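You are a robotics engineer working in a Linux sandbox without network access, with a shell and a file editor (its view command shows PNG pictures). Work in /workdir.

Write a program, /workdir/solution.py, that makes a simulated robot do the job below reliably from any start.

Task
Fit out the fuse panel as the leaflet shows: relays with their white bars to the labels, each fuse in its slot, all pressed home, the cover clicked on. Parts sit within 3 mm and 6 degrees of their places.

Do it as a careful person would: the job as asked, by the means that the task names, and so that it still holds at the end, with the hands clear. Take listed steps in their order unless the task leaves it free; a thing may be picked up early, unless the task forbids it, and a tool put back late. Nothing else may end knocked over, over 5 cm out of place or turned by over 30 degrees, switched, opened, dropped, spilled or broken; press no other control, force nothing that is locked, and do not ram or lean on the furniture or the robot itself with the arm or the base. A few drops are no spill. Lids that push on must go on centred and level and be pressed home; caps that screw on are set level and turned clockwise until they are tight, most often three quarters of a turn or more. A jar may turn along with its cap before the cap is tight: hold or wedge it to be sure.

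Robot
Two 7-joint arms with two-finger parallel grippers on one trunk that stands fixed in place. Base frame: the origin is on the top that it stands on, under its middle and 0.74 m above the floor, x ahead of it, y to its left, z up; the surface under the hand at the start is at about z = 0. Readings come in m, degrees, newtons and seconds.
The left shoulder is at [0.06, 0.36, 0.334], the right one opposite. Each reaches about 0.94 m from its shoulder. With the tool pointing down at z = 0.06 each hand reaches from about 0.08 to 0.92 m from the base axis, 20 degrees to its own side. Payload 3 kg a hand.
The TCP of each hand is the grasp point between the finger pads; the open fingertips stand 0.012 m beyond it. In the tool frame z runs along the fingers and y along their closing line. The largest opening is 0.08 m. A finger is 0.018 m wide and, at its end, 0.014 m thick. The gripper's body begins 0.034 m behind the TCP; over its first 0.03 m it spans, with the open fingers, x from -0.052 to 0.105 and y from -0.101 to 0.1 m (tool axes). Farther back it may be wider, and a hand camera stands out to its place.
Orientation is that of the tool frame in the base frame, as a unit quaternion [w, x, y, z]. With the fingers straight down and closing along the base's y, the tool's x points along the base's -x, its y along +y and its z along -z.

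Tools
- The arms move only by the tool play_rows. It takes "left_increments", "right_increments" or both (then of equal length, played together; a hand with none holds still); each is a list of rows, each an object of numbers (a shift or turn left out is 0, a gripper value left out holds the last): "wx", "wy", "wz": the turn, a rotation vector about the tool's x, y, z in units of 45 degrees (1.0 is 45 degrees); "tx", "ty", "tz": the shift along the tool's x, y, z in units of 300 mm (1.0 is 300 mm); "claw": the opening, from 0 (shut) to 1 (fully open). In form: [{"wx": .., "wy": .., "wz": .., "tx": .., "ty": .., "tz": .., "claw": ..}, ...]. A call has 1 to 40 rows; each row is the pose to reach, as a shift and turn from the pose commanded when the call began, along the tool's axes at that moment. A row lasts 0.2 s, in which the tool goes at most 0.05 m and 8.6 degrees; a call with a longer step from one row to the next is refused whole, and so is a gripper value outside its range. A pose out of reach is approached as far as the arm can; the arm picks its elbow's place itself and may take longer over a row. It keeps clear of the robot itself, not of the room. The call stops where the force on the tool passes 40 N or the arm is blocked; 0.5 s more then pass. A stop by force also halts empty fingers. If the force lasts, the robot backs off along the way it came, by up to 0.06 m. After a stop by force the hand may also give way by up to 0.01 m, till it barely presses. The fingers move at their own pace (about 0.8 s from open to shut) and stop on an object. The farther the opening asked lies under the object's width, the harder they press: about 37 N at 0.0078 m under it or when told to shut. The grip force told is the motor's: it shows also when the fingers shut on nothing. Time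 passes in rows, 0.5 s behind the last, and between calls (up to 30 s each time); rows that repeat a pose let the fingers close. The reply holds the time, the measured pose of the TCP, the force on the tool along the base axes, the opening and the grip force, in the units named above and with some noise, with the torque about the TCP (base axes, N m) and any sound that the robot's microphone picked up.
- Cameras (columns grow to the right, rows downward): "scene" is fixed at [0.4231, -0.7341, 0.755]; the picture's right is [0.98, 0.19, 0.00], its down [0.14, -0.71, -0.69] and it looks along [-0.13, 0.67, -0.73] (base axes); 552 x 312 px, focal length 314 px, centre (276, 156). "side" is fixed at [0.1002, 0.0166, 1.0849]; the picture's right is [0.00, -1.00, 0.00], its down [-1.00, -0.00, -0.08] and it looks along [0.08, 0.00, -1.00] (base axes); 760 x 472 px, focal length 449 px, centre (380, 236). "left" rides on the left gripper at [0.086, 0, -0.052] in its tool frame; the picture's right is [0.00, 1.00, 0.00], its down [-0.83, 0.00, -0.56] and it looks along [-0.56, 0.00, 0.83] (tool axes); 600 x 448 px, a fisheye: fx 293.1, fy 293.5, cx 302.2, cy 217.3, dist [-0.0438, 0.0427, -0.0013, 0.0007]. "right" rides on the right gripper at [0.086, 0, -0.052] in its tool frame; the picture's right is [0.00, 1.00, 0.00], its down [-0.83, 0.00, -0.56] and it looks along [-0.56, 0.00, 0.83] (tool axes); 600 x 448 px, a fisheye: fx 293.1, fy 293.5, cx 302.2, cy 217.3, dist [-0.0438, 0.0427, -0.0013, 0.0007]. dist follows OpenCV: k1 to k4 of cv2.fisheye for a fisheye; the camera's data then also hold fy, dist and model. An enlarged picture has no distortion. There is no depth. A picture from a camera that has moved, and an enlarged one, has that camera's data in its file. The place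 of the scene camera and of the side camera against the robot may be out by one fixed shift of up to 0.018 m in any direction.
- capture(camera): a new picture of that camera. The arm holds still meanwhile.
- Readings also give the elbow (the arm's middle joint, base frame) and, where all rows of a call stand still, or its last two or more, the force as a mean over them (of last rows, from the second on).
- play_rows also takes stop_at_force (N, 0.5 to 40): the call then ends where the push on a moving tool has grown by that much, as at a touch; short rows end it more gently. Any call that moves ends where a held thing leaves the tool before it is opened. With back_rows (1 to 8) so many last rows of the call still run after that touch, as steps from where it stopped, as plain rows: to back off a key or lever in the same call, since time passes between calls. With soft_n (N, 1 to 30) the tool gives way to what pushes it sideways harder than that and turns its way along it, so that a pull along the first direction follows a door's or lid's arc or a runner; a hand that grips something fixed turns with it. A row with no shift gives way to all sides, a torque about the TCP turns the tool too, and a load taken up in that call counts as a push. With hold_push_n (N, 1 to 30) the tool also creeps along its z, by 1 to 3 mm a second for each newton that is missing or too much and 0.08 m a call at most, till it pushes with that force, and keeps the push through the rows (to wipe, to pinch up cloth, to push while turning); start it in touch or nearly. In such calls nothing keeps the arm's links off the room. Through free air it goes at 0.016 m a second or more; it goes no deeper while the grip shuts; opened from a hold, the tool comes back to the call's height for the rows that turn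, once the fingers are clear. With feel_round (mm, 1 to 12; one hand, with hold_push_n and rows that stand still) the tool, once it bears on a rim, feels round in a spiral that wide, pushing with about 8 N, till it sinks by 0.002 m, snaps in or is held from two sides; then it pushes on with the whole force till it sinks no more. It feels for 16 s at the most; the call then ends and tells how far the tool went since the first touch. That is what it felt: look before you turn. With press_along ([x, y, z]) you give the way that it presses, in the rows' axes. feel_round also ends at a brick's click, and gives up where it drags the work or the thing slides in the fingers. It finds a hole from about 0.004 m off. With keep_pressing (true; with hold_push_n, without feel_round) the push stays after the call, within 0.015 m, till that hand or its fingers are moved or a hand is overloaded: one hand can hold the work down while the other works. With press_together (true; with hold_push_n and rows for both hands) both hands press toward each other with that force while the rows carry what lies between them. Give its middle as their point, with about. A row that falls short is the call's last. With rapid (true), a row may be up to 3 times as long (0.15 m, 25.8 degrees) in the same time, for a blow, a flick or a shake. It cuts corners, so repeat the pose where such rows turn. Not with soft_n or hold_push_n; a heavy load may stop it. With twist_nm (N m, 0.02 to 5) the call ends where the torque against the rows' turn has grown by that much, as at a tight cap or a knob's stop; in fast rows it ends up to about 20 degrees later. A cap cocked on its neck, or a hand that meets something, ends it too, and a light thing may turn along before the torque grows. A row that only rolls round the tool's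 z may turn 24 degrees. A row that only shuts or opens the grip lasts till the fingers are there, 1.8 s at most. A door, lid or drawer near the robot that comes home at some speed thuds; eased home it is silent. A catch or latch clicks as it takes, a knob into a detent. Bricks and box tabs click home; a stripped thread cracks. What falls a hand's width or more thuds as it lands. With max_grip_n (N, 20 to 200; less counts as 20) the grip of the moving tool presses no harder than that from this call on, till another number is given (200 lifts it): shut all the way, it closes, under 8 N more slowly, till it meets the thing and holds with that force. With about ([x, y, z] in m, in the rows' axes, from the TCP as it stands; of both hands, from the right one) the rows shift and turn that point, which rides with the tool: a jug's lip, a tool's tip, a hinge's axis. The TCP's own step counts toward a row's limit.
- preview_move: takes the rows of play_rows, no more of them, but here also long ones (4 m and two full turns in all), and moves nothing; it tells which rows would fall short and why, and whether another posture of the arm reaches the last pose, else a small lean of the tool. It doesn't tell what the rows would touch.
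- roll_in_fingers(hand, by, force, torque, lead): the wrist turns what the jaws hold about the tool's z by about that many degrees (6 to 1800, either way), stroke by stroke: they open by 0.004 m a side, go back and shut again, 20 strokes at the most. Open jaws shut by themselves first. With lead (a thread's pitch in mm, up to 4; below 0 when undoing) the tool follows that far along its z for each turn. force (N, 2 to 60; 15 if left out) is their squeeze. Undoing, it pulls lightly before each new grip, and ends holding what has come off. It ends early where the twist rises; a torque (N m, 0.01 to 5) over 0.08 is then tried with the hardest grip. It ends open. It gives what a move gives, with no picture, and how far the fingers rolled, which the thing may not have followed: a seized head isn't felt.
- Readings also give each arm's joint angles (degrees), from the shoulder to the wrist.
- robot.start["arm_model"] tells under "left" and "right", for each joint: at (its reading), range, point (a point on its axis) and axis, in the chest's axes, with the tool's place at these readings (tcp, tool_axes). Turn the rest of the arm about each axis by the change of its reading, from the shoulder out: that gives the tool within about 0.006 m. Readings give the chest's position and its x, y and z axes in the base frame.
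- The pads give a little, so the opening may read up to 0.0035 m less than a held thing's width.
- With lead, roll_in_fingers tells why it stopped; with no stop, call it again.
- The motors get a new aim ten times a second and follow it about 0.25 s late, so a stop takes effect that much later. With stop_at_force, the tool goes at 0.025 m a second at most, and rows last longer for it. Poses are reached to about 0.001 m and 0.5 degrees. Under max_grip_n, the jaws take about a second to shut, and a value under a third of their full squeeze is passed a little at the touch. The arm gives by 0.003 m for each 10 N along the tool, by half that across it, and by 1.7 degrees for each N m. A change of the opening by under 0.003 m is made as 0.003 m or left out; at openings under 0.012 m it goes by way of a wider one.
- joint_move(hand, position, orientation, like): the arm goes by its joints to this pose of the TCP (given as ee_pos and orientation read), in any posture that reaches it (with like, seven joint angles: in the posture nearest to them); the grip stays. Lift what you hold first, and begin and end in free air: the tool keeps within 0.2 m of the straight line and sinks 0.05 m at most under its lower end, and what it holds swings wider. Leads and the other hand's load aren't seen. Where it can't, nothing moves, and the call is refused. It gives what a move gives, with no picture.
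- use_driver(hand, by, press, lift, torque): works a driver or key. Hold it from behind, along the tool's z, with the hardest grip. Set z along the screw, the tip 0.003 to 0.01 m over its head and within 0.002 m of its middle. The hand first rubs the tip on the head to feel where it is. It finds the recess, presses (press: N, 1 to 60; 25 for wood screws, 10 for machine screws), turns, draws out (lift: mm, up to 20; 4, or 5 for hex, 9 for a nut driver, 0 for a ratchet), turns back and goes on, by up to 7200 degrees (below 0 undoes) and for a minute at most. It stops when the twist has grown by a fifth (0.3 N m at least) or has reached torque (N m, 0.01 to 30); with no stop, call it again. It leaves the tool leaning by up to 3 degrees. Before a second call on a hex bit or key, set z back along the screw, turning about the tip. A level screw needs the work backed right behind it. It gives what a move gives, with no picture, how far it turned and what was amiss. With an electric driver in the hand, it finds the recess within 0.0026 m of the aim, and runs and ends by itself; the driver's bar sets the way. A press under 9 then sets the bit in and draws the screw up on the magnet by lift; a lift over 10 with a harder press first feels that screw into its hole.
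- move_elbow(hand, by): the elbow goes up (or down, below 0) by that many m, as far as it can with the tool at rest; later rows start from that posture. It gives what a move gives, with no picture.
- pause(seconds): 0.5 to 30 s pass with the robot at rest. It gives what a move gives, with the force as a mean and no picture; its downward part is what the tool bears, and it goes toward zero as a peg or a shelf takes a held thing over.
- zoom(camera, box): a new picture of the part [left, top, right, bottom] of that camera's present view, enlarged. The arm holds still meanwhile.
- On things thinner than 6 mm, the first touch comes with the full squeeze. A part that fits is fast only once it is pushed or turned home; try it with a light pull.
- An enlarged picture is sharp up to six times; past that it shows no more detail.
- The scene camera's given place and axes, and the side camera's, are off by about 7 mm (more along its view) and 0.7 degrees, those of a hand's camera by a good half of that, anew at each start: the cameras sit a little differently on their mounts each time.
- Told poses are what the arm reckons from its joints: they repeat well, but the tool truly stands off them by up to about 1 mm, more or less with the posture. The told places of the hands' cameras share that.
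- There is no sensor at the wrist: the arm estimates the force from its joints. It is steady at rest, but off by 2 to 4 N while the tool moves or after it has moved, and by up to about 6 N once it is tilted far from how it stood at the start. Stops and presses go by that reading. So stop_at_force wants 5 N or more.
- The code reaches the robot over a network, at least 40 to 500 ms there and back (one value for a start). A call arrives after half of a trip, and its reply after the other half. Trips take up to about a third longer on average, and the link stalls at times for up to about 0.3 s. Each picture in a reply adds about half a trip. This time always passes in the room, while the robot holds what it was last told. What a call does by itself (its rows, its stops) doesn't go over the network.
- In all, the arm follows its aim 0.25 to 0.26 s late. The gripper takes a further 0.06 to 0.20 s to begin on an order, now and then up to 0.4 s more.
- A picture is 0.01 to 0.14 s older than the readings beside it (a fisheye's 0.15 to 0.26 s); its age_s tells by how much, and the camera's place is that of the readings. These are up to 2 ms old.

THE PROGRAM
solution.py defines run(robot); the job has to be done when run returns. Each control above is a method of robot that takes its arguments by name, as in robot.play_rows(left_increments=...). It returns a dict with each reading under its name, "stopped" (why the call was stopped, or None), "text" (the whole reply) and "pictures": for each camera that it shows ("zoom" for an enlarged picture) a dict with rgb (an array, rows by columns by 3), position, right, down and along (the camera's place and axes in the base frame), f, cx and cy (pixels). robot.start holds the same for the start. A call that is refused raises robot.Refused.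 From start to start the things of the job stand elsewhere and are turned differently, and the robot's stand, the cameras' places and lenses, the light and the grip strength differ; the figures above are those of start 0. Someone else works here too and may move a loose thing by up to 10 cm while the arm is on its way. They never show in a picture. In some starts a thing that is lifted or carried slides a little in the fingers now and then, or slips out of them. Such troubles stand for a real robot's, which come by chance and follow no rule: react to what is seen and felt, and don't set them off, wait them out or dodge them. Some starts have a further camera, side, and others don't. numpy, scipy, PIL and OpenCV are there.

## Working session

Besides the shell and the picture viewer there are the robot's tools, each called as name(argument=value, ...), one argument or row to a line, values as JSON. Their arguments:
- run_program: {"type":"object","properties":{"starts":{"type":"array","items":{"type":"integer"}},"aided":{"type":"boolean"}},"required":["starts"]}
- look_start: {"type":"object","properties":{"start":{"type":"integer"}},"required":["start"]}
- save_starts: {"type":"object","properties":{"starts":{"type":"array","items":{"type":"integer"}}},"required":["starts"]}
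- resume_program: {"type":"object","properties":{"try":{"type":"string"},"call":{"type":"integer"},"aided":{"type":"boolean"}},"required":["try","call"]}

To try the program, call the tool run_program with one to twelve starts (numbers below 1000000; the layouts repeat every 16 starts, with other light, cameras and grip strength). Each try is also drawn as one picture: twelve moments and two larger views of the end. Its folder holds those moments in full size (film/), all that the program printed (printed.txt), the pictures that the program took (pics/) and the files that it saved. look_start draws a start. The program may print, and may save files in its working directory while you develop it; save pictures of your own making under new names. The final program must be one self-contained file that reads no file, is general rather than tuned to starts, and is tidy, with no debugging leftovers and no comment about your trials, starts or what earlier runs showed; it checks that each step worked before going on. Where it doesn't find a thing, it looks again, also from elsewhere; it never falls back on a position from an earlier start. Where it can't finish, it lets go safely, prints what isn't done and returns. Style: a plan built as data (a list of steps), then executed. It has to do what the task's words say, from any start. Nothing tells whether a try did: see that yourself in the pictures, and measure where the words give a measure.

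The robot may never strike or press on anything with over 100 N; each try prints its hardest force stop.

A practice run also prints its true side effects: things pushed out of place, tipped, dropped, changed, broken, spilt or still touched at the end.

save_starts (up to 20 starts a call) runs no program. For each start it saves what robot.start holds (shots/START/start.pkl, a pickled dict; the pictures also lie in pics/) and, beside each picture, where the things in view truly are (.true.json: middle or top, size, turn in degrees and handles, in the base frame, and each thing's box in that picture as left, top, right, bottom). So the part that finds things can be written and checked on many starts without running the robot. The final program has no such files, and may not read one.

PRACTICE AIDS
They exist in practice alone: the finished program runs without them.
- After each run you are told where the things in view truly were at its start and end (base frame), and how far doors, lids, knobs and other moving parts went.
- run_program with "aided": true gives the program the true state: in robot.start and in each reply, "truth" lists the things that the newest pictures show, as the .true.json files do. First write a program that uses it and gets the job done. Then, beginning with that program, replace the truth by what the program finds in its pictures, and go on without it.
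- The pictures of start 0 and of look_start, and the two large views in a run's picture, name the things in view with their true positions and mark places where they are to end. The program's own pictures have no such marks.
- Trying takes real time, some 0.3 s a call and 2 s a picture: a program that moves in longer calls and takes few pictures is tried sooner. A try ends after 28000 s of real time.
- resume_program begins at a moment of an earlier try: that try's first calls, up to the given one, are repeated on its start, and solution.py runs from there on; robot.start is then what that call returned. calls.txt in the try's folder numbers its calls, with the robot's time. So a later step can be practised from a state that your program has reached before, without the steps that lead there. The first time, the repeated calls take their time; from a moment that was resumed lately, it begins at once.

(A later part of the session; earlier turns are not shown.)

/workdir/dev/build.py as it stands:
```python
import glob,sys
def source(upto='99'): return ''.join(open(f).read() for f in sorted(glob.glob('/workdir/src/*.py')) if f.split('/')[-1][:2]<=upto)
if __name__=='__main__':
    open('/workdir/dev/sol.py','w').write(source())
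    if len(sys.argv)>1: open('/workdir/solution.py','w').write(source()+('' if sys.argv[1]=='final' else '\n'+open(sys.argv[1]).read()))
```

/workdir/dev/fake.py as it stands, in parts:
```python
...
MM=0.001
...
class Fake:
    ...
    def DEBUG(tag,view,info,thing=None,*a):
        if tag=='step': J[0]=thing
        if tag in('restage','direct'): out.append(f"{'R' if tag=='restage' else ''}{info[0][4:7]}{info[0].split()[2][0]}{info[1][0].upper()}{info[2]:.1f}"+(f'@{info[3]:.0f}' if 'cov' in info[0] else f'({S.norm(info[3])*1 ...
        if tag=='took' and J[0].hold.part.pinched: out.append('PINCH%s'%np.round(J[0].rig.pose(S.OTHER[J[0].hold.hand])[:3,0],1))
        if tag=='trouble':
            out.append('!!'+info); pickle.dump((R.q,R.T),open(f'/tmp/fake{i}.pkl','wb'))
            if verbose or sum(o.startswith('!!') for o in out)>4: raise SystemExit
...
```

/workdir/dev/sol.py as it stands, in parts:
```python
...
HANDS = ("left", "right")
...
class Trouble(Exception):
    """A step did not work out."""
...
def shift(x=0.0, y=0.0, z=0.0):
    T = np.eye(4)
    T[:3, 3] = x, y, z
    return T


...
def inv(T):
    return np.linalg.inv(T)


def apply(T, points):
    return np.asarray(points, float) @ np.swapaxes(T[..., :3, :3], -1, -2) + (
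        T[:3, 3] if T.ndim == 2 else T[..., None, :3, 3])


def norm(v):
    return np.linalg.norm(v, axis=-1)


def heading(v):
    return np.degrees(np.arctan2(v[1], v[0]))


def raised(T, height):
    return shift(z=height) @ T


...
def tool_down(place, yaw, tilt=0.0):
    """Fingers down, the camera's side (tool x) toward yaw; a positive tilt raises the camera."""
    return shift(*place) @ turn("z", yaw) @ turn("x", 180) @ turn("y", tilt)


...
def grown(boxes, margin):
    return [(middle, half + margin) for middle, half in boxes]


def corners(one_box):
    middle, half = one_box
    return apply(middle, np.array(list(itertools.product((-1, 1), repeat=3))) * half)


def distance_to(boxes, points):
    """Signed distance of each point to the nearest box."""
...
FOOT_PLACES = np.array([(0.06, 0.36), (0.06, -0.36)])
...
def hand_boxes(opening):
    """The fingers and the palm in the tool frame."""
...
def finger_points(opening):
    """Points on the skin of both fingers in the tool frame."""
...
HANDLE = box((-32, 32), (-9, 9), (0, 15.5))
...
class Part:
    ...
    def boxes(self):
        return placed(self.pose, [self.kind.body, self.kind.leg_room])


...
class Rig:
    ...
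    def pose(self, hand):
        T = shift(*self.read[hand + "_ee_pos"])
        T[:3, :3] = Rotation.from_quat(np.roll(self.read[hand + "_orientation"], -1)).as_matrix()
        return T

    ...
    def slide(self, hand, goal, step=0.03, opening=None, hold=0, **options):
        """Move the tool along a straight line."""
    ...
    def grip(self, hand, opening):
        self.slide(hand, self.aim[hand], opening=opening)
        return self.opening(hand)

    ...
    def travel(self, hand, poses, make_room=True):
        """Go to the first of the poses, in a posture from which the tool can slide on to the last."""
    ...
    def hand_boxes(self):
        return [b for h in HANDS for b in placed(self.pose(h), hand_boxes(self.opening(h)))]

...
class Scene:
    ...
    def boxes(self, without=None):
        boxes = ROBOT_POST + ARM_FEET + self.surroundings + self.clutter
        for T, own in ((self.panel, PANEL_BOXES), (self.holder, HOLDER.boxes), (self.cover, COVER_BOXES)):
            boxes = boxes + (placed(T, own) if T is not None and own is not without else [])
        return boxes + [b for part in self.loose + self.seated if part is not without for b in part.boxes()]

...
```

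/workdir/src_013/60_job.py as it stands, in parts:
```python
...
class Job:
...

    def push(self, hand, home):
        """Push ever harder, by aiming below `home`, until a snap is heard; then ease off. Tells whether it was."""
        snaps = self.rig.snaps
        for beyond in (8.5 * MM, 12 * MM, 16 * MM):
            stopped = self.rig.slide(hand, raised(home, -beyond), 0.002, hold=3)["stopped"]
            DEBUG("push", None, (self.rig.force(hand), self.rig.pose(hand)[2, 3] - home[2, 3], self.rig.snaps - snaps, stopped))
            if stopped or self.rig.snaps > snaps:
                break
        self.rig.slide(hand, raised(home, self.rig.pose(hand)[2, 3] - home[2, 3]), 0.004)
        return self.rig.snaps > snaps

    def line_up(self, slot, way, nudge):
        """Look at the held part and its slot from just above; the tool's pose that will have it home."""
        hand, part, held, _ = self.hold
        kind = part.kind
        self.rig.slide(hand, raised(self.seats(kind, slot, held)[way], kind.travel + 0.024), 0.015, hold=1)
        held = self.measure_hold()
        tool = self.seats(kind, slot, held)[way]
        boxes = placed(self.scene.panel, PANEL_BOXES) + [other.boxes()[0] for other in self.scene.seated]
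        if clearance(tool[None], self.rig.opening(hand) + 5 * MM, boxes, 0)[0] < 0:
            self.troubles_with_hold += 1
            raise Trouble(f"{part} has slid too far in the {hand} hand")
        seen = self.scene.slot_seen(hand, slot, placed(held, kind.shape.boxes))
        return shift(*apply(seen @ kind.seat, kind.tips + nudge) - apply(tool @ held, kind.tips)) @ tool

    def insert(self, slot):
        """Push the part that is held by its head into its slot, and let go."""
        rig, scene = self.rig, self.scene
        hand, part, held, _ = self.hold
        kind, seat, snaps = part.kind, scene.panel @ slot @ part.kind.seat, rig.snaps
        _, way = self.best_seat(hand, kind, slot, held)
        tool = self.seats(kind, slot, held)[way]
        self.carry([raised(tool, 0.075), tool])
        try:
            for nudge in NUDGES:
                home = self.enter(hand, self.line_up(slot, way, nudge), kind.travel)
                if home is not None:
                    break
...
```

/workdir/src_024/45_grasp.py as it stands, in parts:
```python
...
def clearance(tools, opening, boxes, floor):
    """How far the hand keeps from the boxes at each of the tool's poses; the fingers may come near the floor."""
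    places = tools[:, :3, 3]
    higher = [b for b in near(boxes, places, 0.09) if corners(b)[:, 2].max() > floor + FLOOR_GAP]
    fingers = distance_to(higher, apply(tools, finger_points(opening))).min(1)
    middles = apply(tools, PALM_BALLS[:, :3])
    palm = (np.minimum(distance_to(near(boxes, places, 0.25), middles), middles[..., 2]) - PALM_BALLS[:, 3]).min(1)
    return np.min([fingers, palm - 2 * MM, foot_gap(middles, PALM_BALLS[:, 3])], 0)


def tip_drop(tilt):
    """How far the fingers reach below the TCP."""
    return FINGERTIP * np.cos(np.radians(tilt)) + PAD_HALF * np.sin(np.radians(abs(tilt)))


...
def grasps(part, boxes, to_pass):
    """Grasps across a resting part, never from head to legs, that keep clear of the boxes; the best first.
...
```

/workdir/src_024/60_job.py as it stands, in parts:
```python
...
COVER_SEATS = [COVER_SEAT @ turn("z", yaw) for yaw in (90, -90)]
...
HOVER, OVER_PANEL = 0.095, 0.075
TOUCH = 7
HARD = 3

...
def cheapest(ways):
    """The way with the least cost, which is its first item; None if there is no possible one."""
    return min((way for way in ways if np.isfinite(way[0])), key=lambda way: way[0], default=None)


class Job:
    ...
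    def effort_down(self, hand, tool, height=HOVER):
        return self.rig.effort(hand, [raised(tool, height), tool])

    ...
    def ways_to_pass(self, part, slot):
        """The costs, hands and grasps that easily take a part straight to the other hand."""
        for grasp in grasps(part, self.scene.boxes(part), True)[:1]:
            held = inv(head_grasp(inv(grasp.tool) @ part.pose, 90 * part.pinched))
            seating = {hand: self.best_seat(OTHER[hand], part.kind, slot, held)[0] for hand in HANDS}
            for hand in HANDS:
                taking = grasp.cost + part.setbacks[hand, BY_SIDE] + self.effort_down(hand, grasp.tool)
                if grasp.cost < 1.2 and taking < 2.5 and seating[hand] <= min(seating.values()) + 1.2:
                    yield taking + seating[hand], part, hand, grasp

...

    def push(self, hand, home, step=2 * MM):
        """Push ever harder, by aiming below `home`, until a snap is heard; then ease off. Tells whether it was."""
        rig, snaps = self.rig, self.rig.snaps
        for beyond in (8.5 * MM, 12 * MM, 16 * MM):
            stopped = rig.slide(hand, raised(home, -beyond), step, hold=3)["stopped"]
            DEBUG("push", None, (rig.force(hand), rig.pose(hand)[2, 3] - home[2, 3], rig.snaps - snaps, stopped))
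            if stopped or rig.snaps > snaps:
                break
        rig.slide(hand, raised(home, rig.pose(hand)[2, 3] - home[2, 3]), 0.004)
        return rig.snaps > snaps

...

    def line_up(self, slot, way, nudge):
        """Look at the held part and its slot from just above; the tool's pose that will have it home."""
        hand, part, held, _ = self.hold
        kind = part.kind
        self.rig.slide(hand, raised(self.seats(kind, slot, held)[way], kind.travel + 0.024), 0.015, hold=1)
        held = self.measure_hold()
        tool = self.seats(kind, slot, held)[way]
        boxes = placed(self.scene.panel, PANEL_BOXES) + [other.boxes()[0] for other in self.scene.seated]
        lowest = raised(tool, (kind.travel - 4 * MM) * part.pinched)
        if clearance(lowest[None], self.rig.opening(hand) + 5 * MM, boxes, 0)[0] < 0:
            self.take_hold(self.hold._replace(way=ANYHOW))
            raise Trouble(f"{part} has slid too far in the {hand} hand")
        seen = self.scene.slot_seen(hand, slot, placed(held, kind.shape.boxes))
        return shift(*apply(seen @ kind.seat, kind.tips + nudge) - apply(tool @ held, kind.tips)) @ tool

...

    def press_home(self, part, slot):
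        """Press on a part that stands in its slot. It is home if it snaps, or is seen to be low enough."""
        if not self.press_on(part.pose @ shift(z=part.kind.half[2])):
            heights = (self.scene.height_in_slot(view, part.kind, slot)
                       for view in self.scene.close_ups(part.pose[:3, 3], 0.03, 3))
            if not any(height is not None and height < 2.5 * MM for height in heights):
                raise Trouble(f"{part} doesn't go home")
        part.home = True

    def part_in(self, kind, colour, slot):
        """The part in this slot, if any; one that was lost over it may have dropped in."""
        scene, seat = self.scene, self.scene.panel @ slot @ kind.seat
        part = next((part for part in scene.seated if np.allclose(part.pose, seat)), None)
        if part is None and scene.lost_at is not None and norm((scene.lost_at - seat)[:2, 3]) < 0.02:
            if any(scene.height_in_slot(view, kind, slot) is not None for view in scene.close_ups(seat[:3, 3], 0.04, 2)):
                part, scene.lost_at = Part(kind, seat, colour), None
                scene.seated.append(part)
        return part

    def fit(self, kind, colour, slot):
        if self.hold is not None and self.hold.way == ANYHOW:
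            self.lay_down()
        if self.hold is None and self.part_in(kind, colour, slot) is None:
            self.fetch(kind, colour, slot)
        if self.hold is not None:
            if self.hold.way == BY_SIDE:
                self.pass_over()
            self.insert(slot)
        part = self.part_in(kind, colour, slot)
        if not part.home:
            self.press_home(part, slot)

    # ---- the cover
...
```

View /workdir/v/a.png

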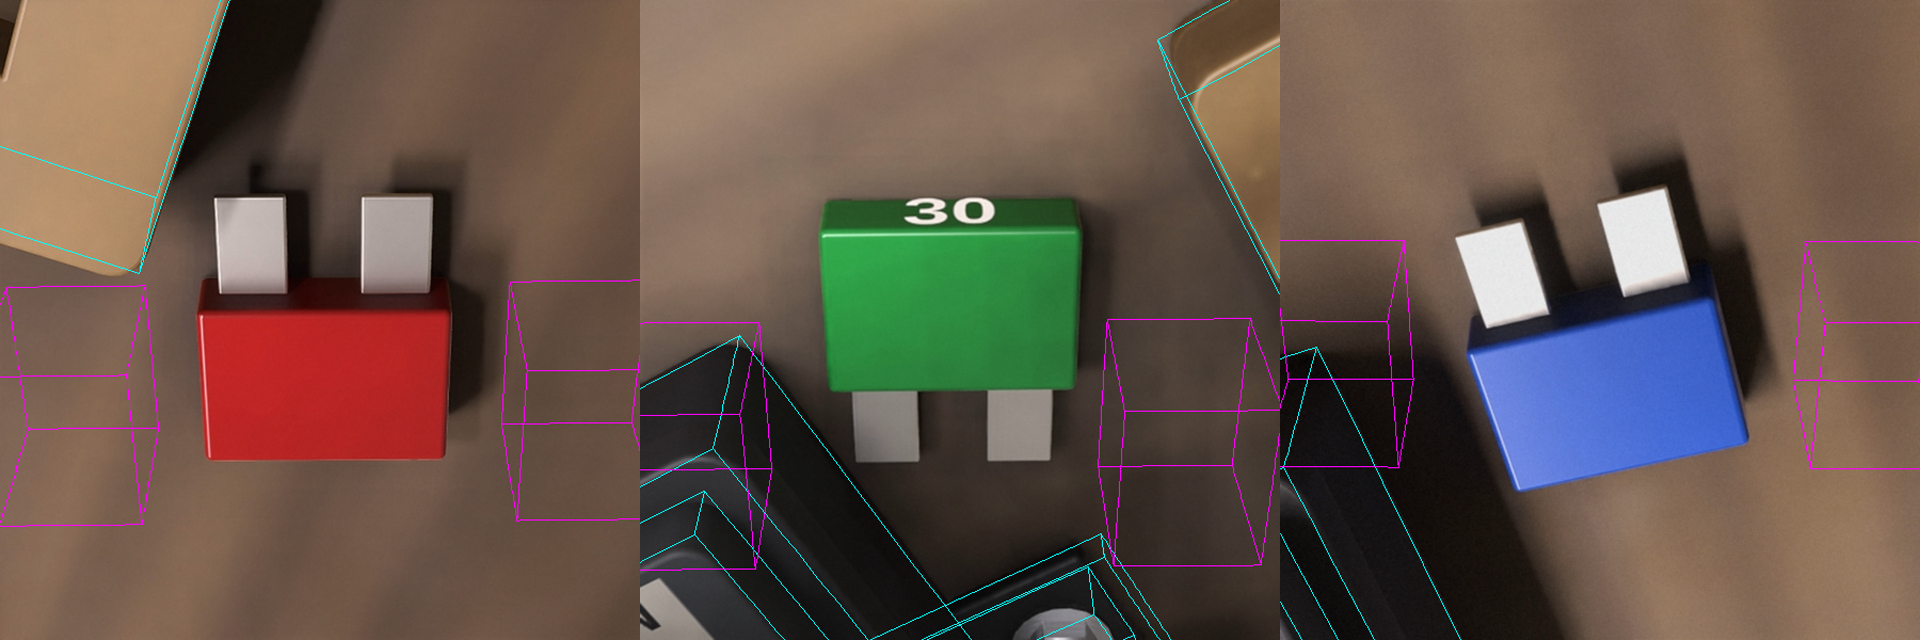

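```bash
cd /workdir; python3 - <<'E'
import re
def sub(f,a,b):
    s=open(f).read(); assert s.count(a)==1,(f,a,s.count(a)); open(f,'w').write(s.replace(a,b))
f='src/45_grasp.py'
sub(f,'''    fingers = distance_to(higher, apply(tools, finger_points(opening))).min(1)
''','''    fingers = distance_to(higher, apply(tools, finger_points(opening))).min(1)
    tips = np.reshape([corners(b) for b in higher], (-1, 3))
    tips = tips[norm(tips - places.mean(0)) < 0.09 + norm(np.ptp(places, axis=0))]
    poking = distance_to(hand_boxes(opening)[1:], apply(inv(tools), tips)).min(1, initial=np.inf)
''')
sub(f,"np.min([fingers, palm - 2 * MM,","np.min([fingers, poking, palm - 2 * MM,")
f='src/60_job.py'
sub(f,'''        for grasp in grasps(part, self.scene.boxes(part), True)[:1]:
''','''        doubt = 1.5 * MM * sum(part.setbacks.values())
        for grasp in grasps(part, grown(self.scene.boxes(part), doubt), True)[:1]:
''')
s=open(f).read()
a=s.index('    def push(self'); b=s.index('    def line_up(self')
s=s[:a]+'''    def push(self, hand, home):
        """Push ever harder, by aiming below `home`, until a snap is heard; then ease off. Tells whether it was.

        The arm gives upward and outward, the more the further it reaches. A side load would jam the part,
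        so the aim also moves toward the shoulder, and away from any side load that is left.
        """
        rig, snaps = self.rig, self.rig.snaps
        inward, aside = FOOT_PLACES[HANDS.index(hand)] - home[:2, 3], np.zeros(2)
        for force in PUSHES:
            beyond = force * (0.2 + 0.68 * inward @ inward) * MM
            aim = shift(*aside + 0.45 * inward * (beyond + 2 * MM), -beyond) @ home
            stopped = rig.slide(hand, aim, 2 * MM, hold=3)["stopped"]
            DEBUG("push", None, (rig.force(hand), rig.pose(hand)[2, 3] - home[2, 3], rig.snaps - snaps, stopped))
            if stopped or rig.snaps > snaps:
                break
            aside += 0.2 * MM * rig.force(hand)[:2]
        rig.slide(hand, raised(home, rig.pose(hand)[2, 3] - home[2, 3]), 0.004)
        return rig.snaps > snaps

    def press_on(self, top):
        """Press with shut fingers on a top that will have this pose when home; tells whether it snaps or is that low."""
        rig = self.rig
        ways = [(cost, tool_down(raised(top, tip_drop(tilt))[:3, 3], heading(top[:3, 1]) + yaw + more, tilt))
                for cost, yaw, tilt in ((0, 0, 0), (0.5, 90, 0), (1, 0, 20), (1, 0, -20)) for more in (0, 180)]
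        way = cheapest((cost + self.effort_down(hand, tool, 0.06), hand, tool) for cost, tool in ways for hand in HANDS)
        if way is None:
            raise Trouble("no hand can press there")
        _, hand, home = way
        rig.travel(hand, [raised(home, 0.06), home])
        rig.grip(hand, 0)
        rig.slide(hand, raised(home, 15 * MM), 0.015)
        rig.slide(hand, raised(home, 4 * MM), 0.003)
        is_home = self.push(hand, home) or self.push(hand, home) or rig.pose(hand)[2, 3] < home[2, 3] + 2.5 * MM
        rig.slide(hand, raised(home, OVER_PANEL), 0.015)
        return is_home

'''+s[b:]
a=s.index('    def press_home(self'); b=s.index('    def part_in(self')
s=s[:a]+s[b:]
open(f,'w').write(s)
sub(f,'''        if not part.home:
            self.press_home(part, slot)
''','''        part.home = part.home or self.press_on(part.pose @ shift(z=kind.half[2]))
        if not part.home:
            raise Trouble(f"{part} doesn't go home")
''')
sub(f,"TOUCH = 7\n","TOUCH, PUSHES = 7, (17, 24, 30, 36)\n")
E
grep -n "cover_clicked" src/60_job.py; python3 dev/build.py; cat dev/fake.py | head -70
```

```text
32:        self.cover_clicked = False
562:            self.cover_clicked = rig.snaps > snaps
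582:        if not self.cover_clicked:
583:            self.cover_clicked = self.press_on(self.scene.panel @ COVER_SEATS[0] @ shift(z=2 * HANDLE[1][2]))
584:        if not self.cover_clicked:
"""Kinematic stand-in: runs the job's planning on a layout's true poses."""
import sys,pickle,time,traceback; sys.path.insert(0,'/workdir/dev')
import numpy as np, sol as S
from world import world
from layouts import layout
from scipy.spatial.transform import Rotation
MM=0.001
class Refused(Exception): pass
class Fake:
    Refused=Refused
    def __init__(s,i):
        s.start=pickle.load(open(f'/workdir/shots/{i}/start.pkl','rb')); chest=np.array(s.start['chest position'])
        s.arm={h:S.Arm(s.start['arm_model'][h],chest) for h in S.HANDS}
        s.q={h:np.radians(s.start[h+'_joint angles']) for h in S.HANDS}; s.open={h:0.08 for h in S.HANDS}
        s.T={h:s.arm[h].chain(s.q[h][None])[2][0] for h in S.HANDS}; s.n=0; s.nj=0; s.short=0
    def reply(s,text=''):
        r={'stopped':None,'text':text}; s.n+=1
        for h in S.HANDS:
            r[h+'_ee_pos']=s.T[h][:3,3].tolist(); r[h+'_orientation']=np.roll(Rotation.from_matrix(s.T[h][:3,:3]).as_quat(),1).tolist()
            r[h+'_joint angles']=np.degrees(s.q[h]).tolist(); r[h+'_opening']=s.open[h]; r[h+'_ft_force']=[0,0,0]
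        return r
    def joint_move(s,hand,position,orientation,like):
        T=S.shift(*position); T[:3,:3]=Rotation.from_quat(np.roll(orientation,-1)).as_matrix(); s.T[hand]=T; s.q[hand]=np.radians(like); s.nj+=1; return s.reply()
    def preview_move(s,**k): return s.reply('every row is in reach')
    def pause(s,**k): return s.reply()
    def play_rows(s,**k):
        for h in S.HANDS:
            rows=k.get(h+'_increments')
            if not rows: continue
            T0=s.T[h]; prev=np.zeros(6)
            for j,r in enumerate(rows):
                v=np.array([r[a] for a in('tx','ty','tz','wx','wy','wz')])*([0.3]*3+[np.pi/4]*3)
                assert S.norm(v[:3]-prev[:3])<0.05 and S.norm(v[3:]-prev[3:])<np.radians(8.6); prev=v
                if j%4==0 or j==len(rows)-1: q,ok=s.arm[h].solve(T0@S.twist(v),s.q[h][None],80); s.q[h]=q[0]
            if not ok[0]: s.short+=1; s.out.append('SHORT:%s:%s:%s'%(h,'>'.join(f.name for f in traceback.extract_stack()[-6:-4]),np.degrees(s.q[h]).round().astype(int).tolist()))
            s.T[h]=T0@S.twist(v)
            if 'claw' in r: s.open[h]=r['claw']*0.08 or s.width()
        return s.reply('snap')
def play(i,verbose=False):
    parts,fixed,full,P,H=world(i); L=layout(i); R=Fake(i); out=R.out=[]; J=[None]
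    def DEBUG(tag,view,info,thing=None,*a):
        if tag=='step': J[0]=thing
        if tag in('restage','direct'): out.append(f"{'R' if tag=='restage' else ''}{info[0][4:7]}{info[0].split()[2][0]}{info[1][0].upper()}{info[2]:.1f}"+(f'@{info[3]:.0f}' if 'cov' in info[0] else f'({S.norm(info[3])*100:.0f}cm,vs{info[4] or 99:.1f}{"o" if info[5] else ""})' if 'DRA' in info[0] else ''))
        if tag=='took' and J[0].hold.part.pinched: out.append('PINCH%s'%np.round(J[0].rig.pose(S.OTHER[J[0].hold.hand])[:3,0],1))
        if tag=='trouble':
            out.append('!!'+info); pickle.dump((R.q,R.T),open(f'/tmp/fake{i}.pkl','wb'))
            if verbose or sum(o.startswith('!!') for o in out)>4: raise SystemExit
    S.DEBUG=DEBUG
    R.width=lambda: 0.0175 if len(J[0].scene.seated)==11 else 0.0085 if J[0].hold and J[0].hold.part.pinched else 0.0283
    def survey(self):
        sc=self.scene; sc.panel=P; sc.holder=H; c=L['cover']; sc.cover=S.shift(*c['centre'][:2],0.043)@S.turn('z',c['yaw'])
        n=len(S.PANEL_BOXES)+len(S.HOLDER.boxes)+2; sc.surroundings=S.placed(S.shift(*P[:2,3]),S.ROOM_ROUND_PANEL)+fixed[n:n+2]; sc.loose=parts
        for kind,colour in sc.missing(): sc.loose.append(S.Part(kind,kind.resting(H[:3,3]+[0.15,0.16,0],0,kind.rests[0]),colour))
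        for h in S.HANDS: self.rig.park(h)
    S.PLAN[1]=S.PLAN[1]._replace(action=survey)
    S.Rig.look=lambda *a:None
    S.Scene.look_again=lambda *a:True
    S.Scene.part_in_hand=lambda s,h,k,held:held
    S.Scene.part_on_offer=lambda s,h,k,pose:(pose,np.eye(4))
    S.Scene.slot_seen=lambda s,h,slot,c:s.panel@slot
    S.Scene.height_in_slot=lambda *a:0
    S.Scene.cover_near=lambda s,v,T:T
    S.Scene.close_ups=lambda s,*a:iter([None])
    S.Scene.cover_over_panel=lambda s,h,held:(held,s.panel)
    if not hasattr(S.Job,'_let'):
        S.Job._let=S.Job.let_go
        def let(self): self.scene.last=self.rig.pose(self.hold.hand)@self.hold.pose; S.Job._let(self)
        S.Job.let_go=let
        S.Job._drag=S.Job.drag
        def drag(self,part,hand,tool,op,pull): self.scene.last=S.shift(*pull)@part.pose; S.Job._drag(self,part,hand,tool,op,pull)
```

```bash
cd /workdir; python3 - <<'E'
def sub(f,a,b):
    s=open(f).read(); assert s.count(a)==1,(f,a,s.count(a)); open(f,'w').write(s.replace(a,b))
f='src/60_job.py'
sub(f,'''    def press_on(self, top):
        """Press with shut fingers on a top that will have this pose when home; tells whether it snaps or is that low."""
''','''    def press_on(self, top, low_enough):
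        """Press with shut fingers on a top that will have this pose when home.

        Tells whether it snapped, or else the fingers came down to less than `low_enough` above that.
        """
''')
sub(f,"rig.pose(hand)[2, 3] < home[2, 3] + 2.5 * MM","rig.pose(hand)[2, 3] < home[2, 3] + low_enough")
sub(f,"self.press_on(part.pose @ shift(z=kind.half[2]))","self.press_on(part.pose @ shift(z=kind.half[2]), 3 * MM)")
sub(f,'''            self.cover_clicked = self.press_on(self.scene.panel @ COVER_SEATS[0] @ shift(z=2 * HANDLE[1][2]))
''','''            top = self.scene.panel @ COVER_SEATS[0] @ shift(z=2 * HANDLE[1][2])
            self.cover_clicked = self.press_on(top, -np.inf)
''')
E
python3 dev/build.py; cd dev; (OMP_NUM_THREADS=1 timeout 560 python3 fake.py "[0,1,2,3,4,5,6,7]" > /tmp/f1.txt 2>&1 &); OMP_NUM_THREADS=1 timeout 560 python3 fake.py "[8,9,10,11,13,14,15]" > /tmp/f2.txt 2>&1; cut -c1-420 /tmp/f1.txt /tmp/f2.txt
```

```text
0 brorR0.7 grerL0.7 grerR1.1 grefR0.5 blufR0.4 yelfR0.4 orafR0.3 RredfR0.5 redfR0.6 RyelfL0.5 yelfR0.6 grefR0.7 blufL1.1 coveL0.8@0 | calls 393 jm 130 short 0 49s
1 RDRAyL1.0(5cm,vs4.9) RblufL2.2 RDRAgR0.6(3cm,vs99.0) RbrorL2.6 brorR0.8 grerR0.3 grerR0.3 grefR0.6 blufR0.4 RyelfL0.2 yelfR0.7 RDRAoR1.8(14cm,vs7.0) orafR0.3 redfL0.8 RyelfL0.5 yelfR0.5 grefL0.6 blufL0.5 coveR4.5@45 | calls 432 jm 134 short 0 170s
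2 RorafL3.0 brorR0.8 grerR0.3 RgrerL0.3 grerR0.8 grefR2.2 blufR0.4 yelfR0.2 orafR0.4 redfR0.3 RyelfL1.1 yelfR0.7 RgrefL1.0 grefR0.8 blufR0.4 coveR0.3@15 | calls 445 jm 167 short 0 75s
3 brorR0.7 grerR0.3 grerR0.6 grefR0.8 blufR0.9 yelfR0.3 orafR0.3 redfR0.3 yelfR0.3 RgrefL0.2 grefR0.7 blufR1.0 coveR0.7@30 | calls 403 jm 150 short 0 78s
4 RDRAgL1.9(14cm,vs3.8) brorR0.4 grerR0.3 grerL1.9 grefR0.7 blufR0.5 yelfR1.0 orafR0.4 RredfR1.7 redfR0.4 RyelfL2.5 yelfR0.5 RDRAgL0.4(5cm,vs5.3) grefR0.3 blufR1.1 coveR0.3@15 | calls 433 jm 160 short 0 113s
8 RgrefR2.0 brorR0.3 grerR0.4 grerR1.0 grefR0.4 blufL0.7 yelfR1.9 RorafL0.6 orafR1.0 RredfL1.3 redfR0.7 RyelfL1.9 yelfR0.7 RgrefL1.7 grefR0.8 RblufL1.9 blufR0.9 coveL0.7@15 | calls 426 jm 125 short 0 48s
9 RDRAbR0.6(2cm,vs3.5) RgrefR0.2 brorR1.3 grerR0.3 grerL1.4 grefR0.6 blufR0.3 yelfR0.6 RorafR1.2 orafR0.6 redfR0.9 yelfR0.7 RgrefL0.3 grefR0.8 blufR0.5 coveR0.4@15 | calls 428 jm 150 short 0 64s
10 RbrorL1.4 brorR1.0 grerR0.4 RblufL0.2 RDRAgL3.5(5cm,vs6.1) RgrerL1.4 grerR0.8 grefR2.2 PINCH[-1.  0. -0.] blufR1.3 PINCH[-1.  0. -0.] RyelfL0.9 yelfR1.3 PINCH[-1.  0. -0.] orafR1.3 PINCH[-1.  0.  0.] redfR1.7 yelfR0.3 RgrefR0.2 grefR0.6 blufR0.8 coveR1.4@45 | calls 499 jm 204 short 0 90s
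11 RblufL4.2 brorR0.9 grerR0.5 grerR0.4 grefR0.9 blufR0.6 yelfR0.3 orafR0.3 redfR0.8 yelfR0.3 RgrefL1.2 grefR0.7 RblufL1.8 blufR0.5 coveR0.7@30 | calls 438 jm 165 short 0 58s
13 RgrefR2.4 brorR2.6 grerL3.1 RDRAgL3.3(9cm,vs6.1) RgrerL2.5 grerR0.6 grefR0.3 blufR0.3 RDRAyR1.9(5cm,vs6.5) yelfR0.8 orafR0.7 RredfL1.8 redfR0.5 RyelfL2.8 yelfR0.6 grefR1.6 blufR1.3 coveR0.6@30 | calls 455 jm 162 short 0 167s
14 RgrefL0.8 brorR0.4 RDRAgR2.1(14cm,vs3.5) grerR0.5 RgrerL0.8 grerR0.4 grefR0.4 RblufR0.5 blufR0.3 yelfR0.5 RorafL0.2 orafR0.8 redfR0.4 yelfR1.4 RgrefL0.4 grefR0.8 RblufL0.3 blufR0.4 coveR0.3@15 | calls 490 jm 187 short 0 82s
```

```bash
cd /workdir; sleep 120; tail -n 3 /tmp/f1.txt | cut -c1-420;  tail -n 1 /tmp/f2.txt | cut -c1-420; pgrep -f fake.py; cd dev; (OMP_NUM_THREADS=1 timeout 400 python3 fake.py "[15]" > /tmp/f2.txt 2>&1 &); OMP_NUM_THREADS=1 timeout 400 python3 fake.py "[5,6,7]" 2>&1 | cut -c1-420; cut -c1-420 /tmp/f2.txt
```

```text
2 RorafL3.0 brorR0.8 grerR0.3 RgrerL0.3 grerR0.8 grefR2.2 blufR0.4 yelfR0.2 orafR0.4 redfR0.3 RyelfL1.1 yelfR0.7 RgrefL1.0 grefR0.8 blufR0.4 coveR0.3@15 | calls 445 jm 167 short 0 75s
3 brorR0.7 grerR0.3 grerR0.6 grefR0.8 blufR0.9 yelfR0.3 orafR0.3 redfR0.3 yelfR0.3 RgrefL0.2 grefR0.7 blufR1.0 coveR0.7@30 | calls 403 jm 150 short 0 78s
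4 RDRAgL1.9(14cm,vs3.8) brorR0.4 grerR0.3 grerL1.9 grefR0.7 blufR0.5 yelfR1.0 orafR0.4 RredfR1.7 redfR0.4 RyelfL2.5 yelfR0.5 RDRAgL0.4(5cm,vs5.3) grefR0.3 blufR1.1 coveR0.3@15 | calls 433 jm 160 short 0 113s
14 RgrefL0.8 brorR0.4 RDRAgR2.1(14cm,vs3.5) grerR0.5 RgrerL0.8 grerR0.4 grefR0.4 RblufR0.5 blufR0.3 yelfR0.5 RorafL0.2 orafR0.8 redfR0.4 yelfR1.4 RgrefL0.4 grefR0.8 RblufL0.3 blufR0.4 coveR0.3@15 | calls 490 jm 187 short 0 82s
5 RDRArR0.6(2cm,vs99.0) RredfR0.2 brorR2.6 grerL0.8 RgrerL0.9 grerR0.7 grefR0.3 RblufL0.8 blufR0.8 yelfR0.3 RorafR0.2 orafR0.6 redfR0.3 yelfL0.9 RDRAgR1.4(14cm,vs3.9) grefR0.3 RblufL1.6 blufR0.6 coveL0.5@0 | calls 465 jm 162 short 0 170s
6 RbrorL1.6 brorR0.9 grerR0.3 RgrerL1.4 grerR0.7 RDRAgR0.7(5cm,vs4.9) grefR1.1 blufR0.5 yelfR0.9 orafR0.3 RredfR0.2 redfR0.6 RyelfL0.5 yelfR0.5 RgrefL0.6 grefR0.7 RDRAbL0.9(5cm,vs3.9) RblufL0.2 blufR0.4 coveR0.6@30 | calls 491 jm 178 short 0 87s
7 RblufL2.0 SHORT:left:clear_the_panels_edge>free:[60, -1, -18, 157, -1, 24, 117] RDRAbR2.0(5cm,vs3.6) brorR1.5 RgrerL2.0 grerR0.5 RgrerL2.0 grerR0.5 grefR0.4 blufR0.4 yelfR0.2 orafR0.5 redfR0.8 RDRAyR0.7(2cm,vs7.1) yelfR0.5 RgrefL0.4 grefR0.4 RblufL0.2 blufR0.8 coveR0.7@30 | calls 473 jm 175 short 1 92s
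15 RDRArL2.1(14cm,vs7.4) RgrefL2.5 RbrorL1.2 brorR0.5 grerR0.5 grerR0.6 grefR0.4 RblufL0.4 blufR0.8 yelfR1.1 orafR0.3 redfR1.6 RyelfL0.8 yelfR0.7 RgrefL0.4 grefR0.4 RblufL0.2 blufR0.8 coveR1.3@45 | calls 481 jm 178 short 0 113s
```

```bash
cd /workdir; python3 dev/build.py dev/dbg.py
```

```text
(no output)
```

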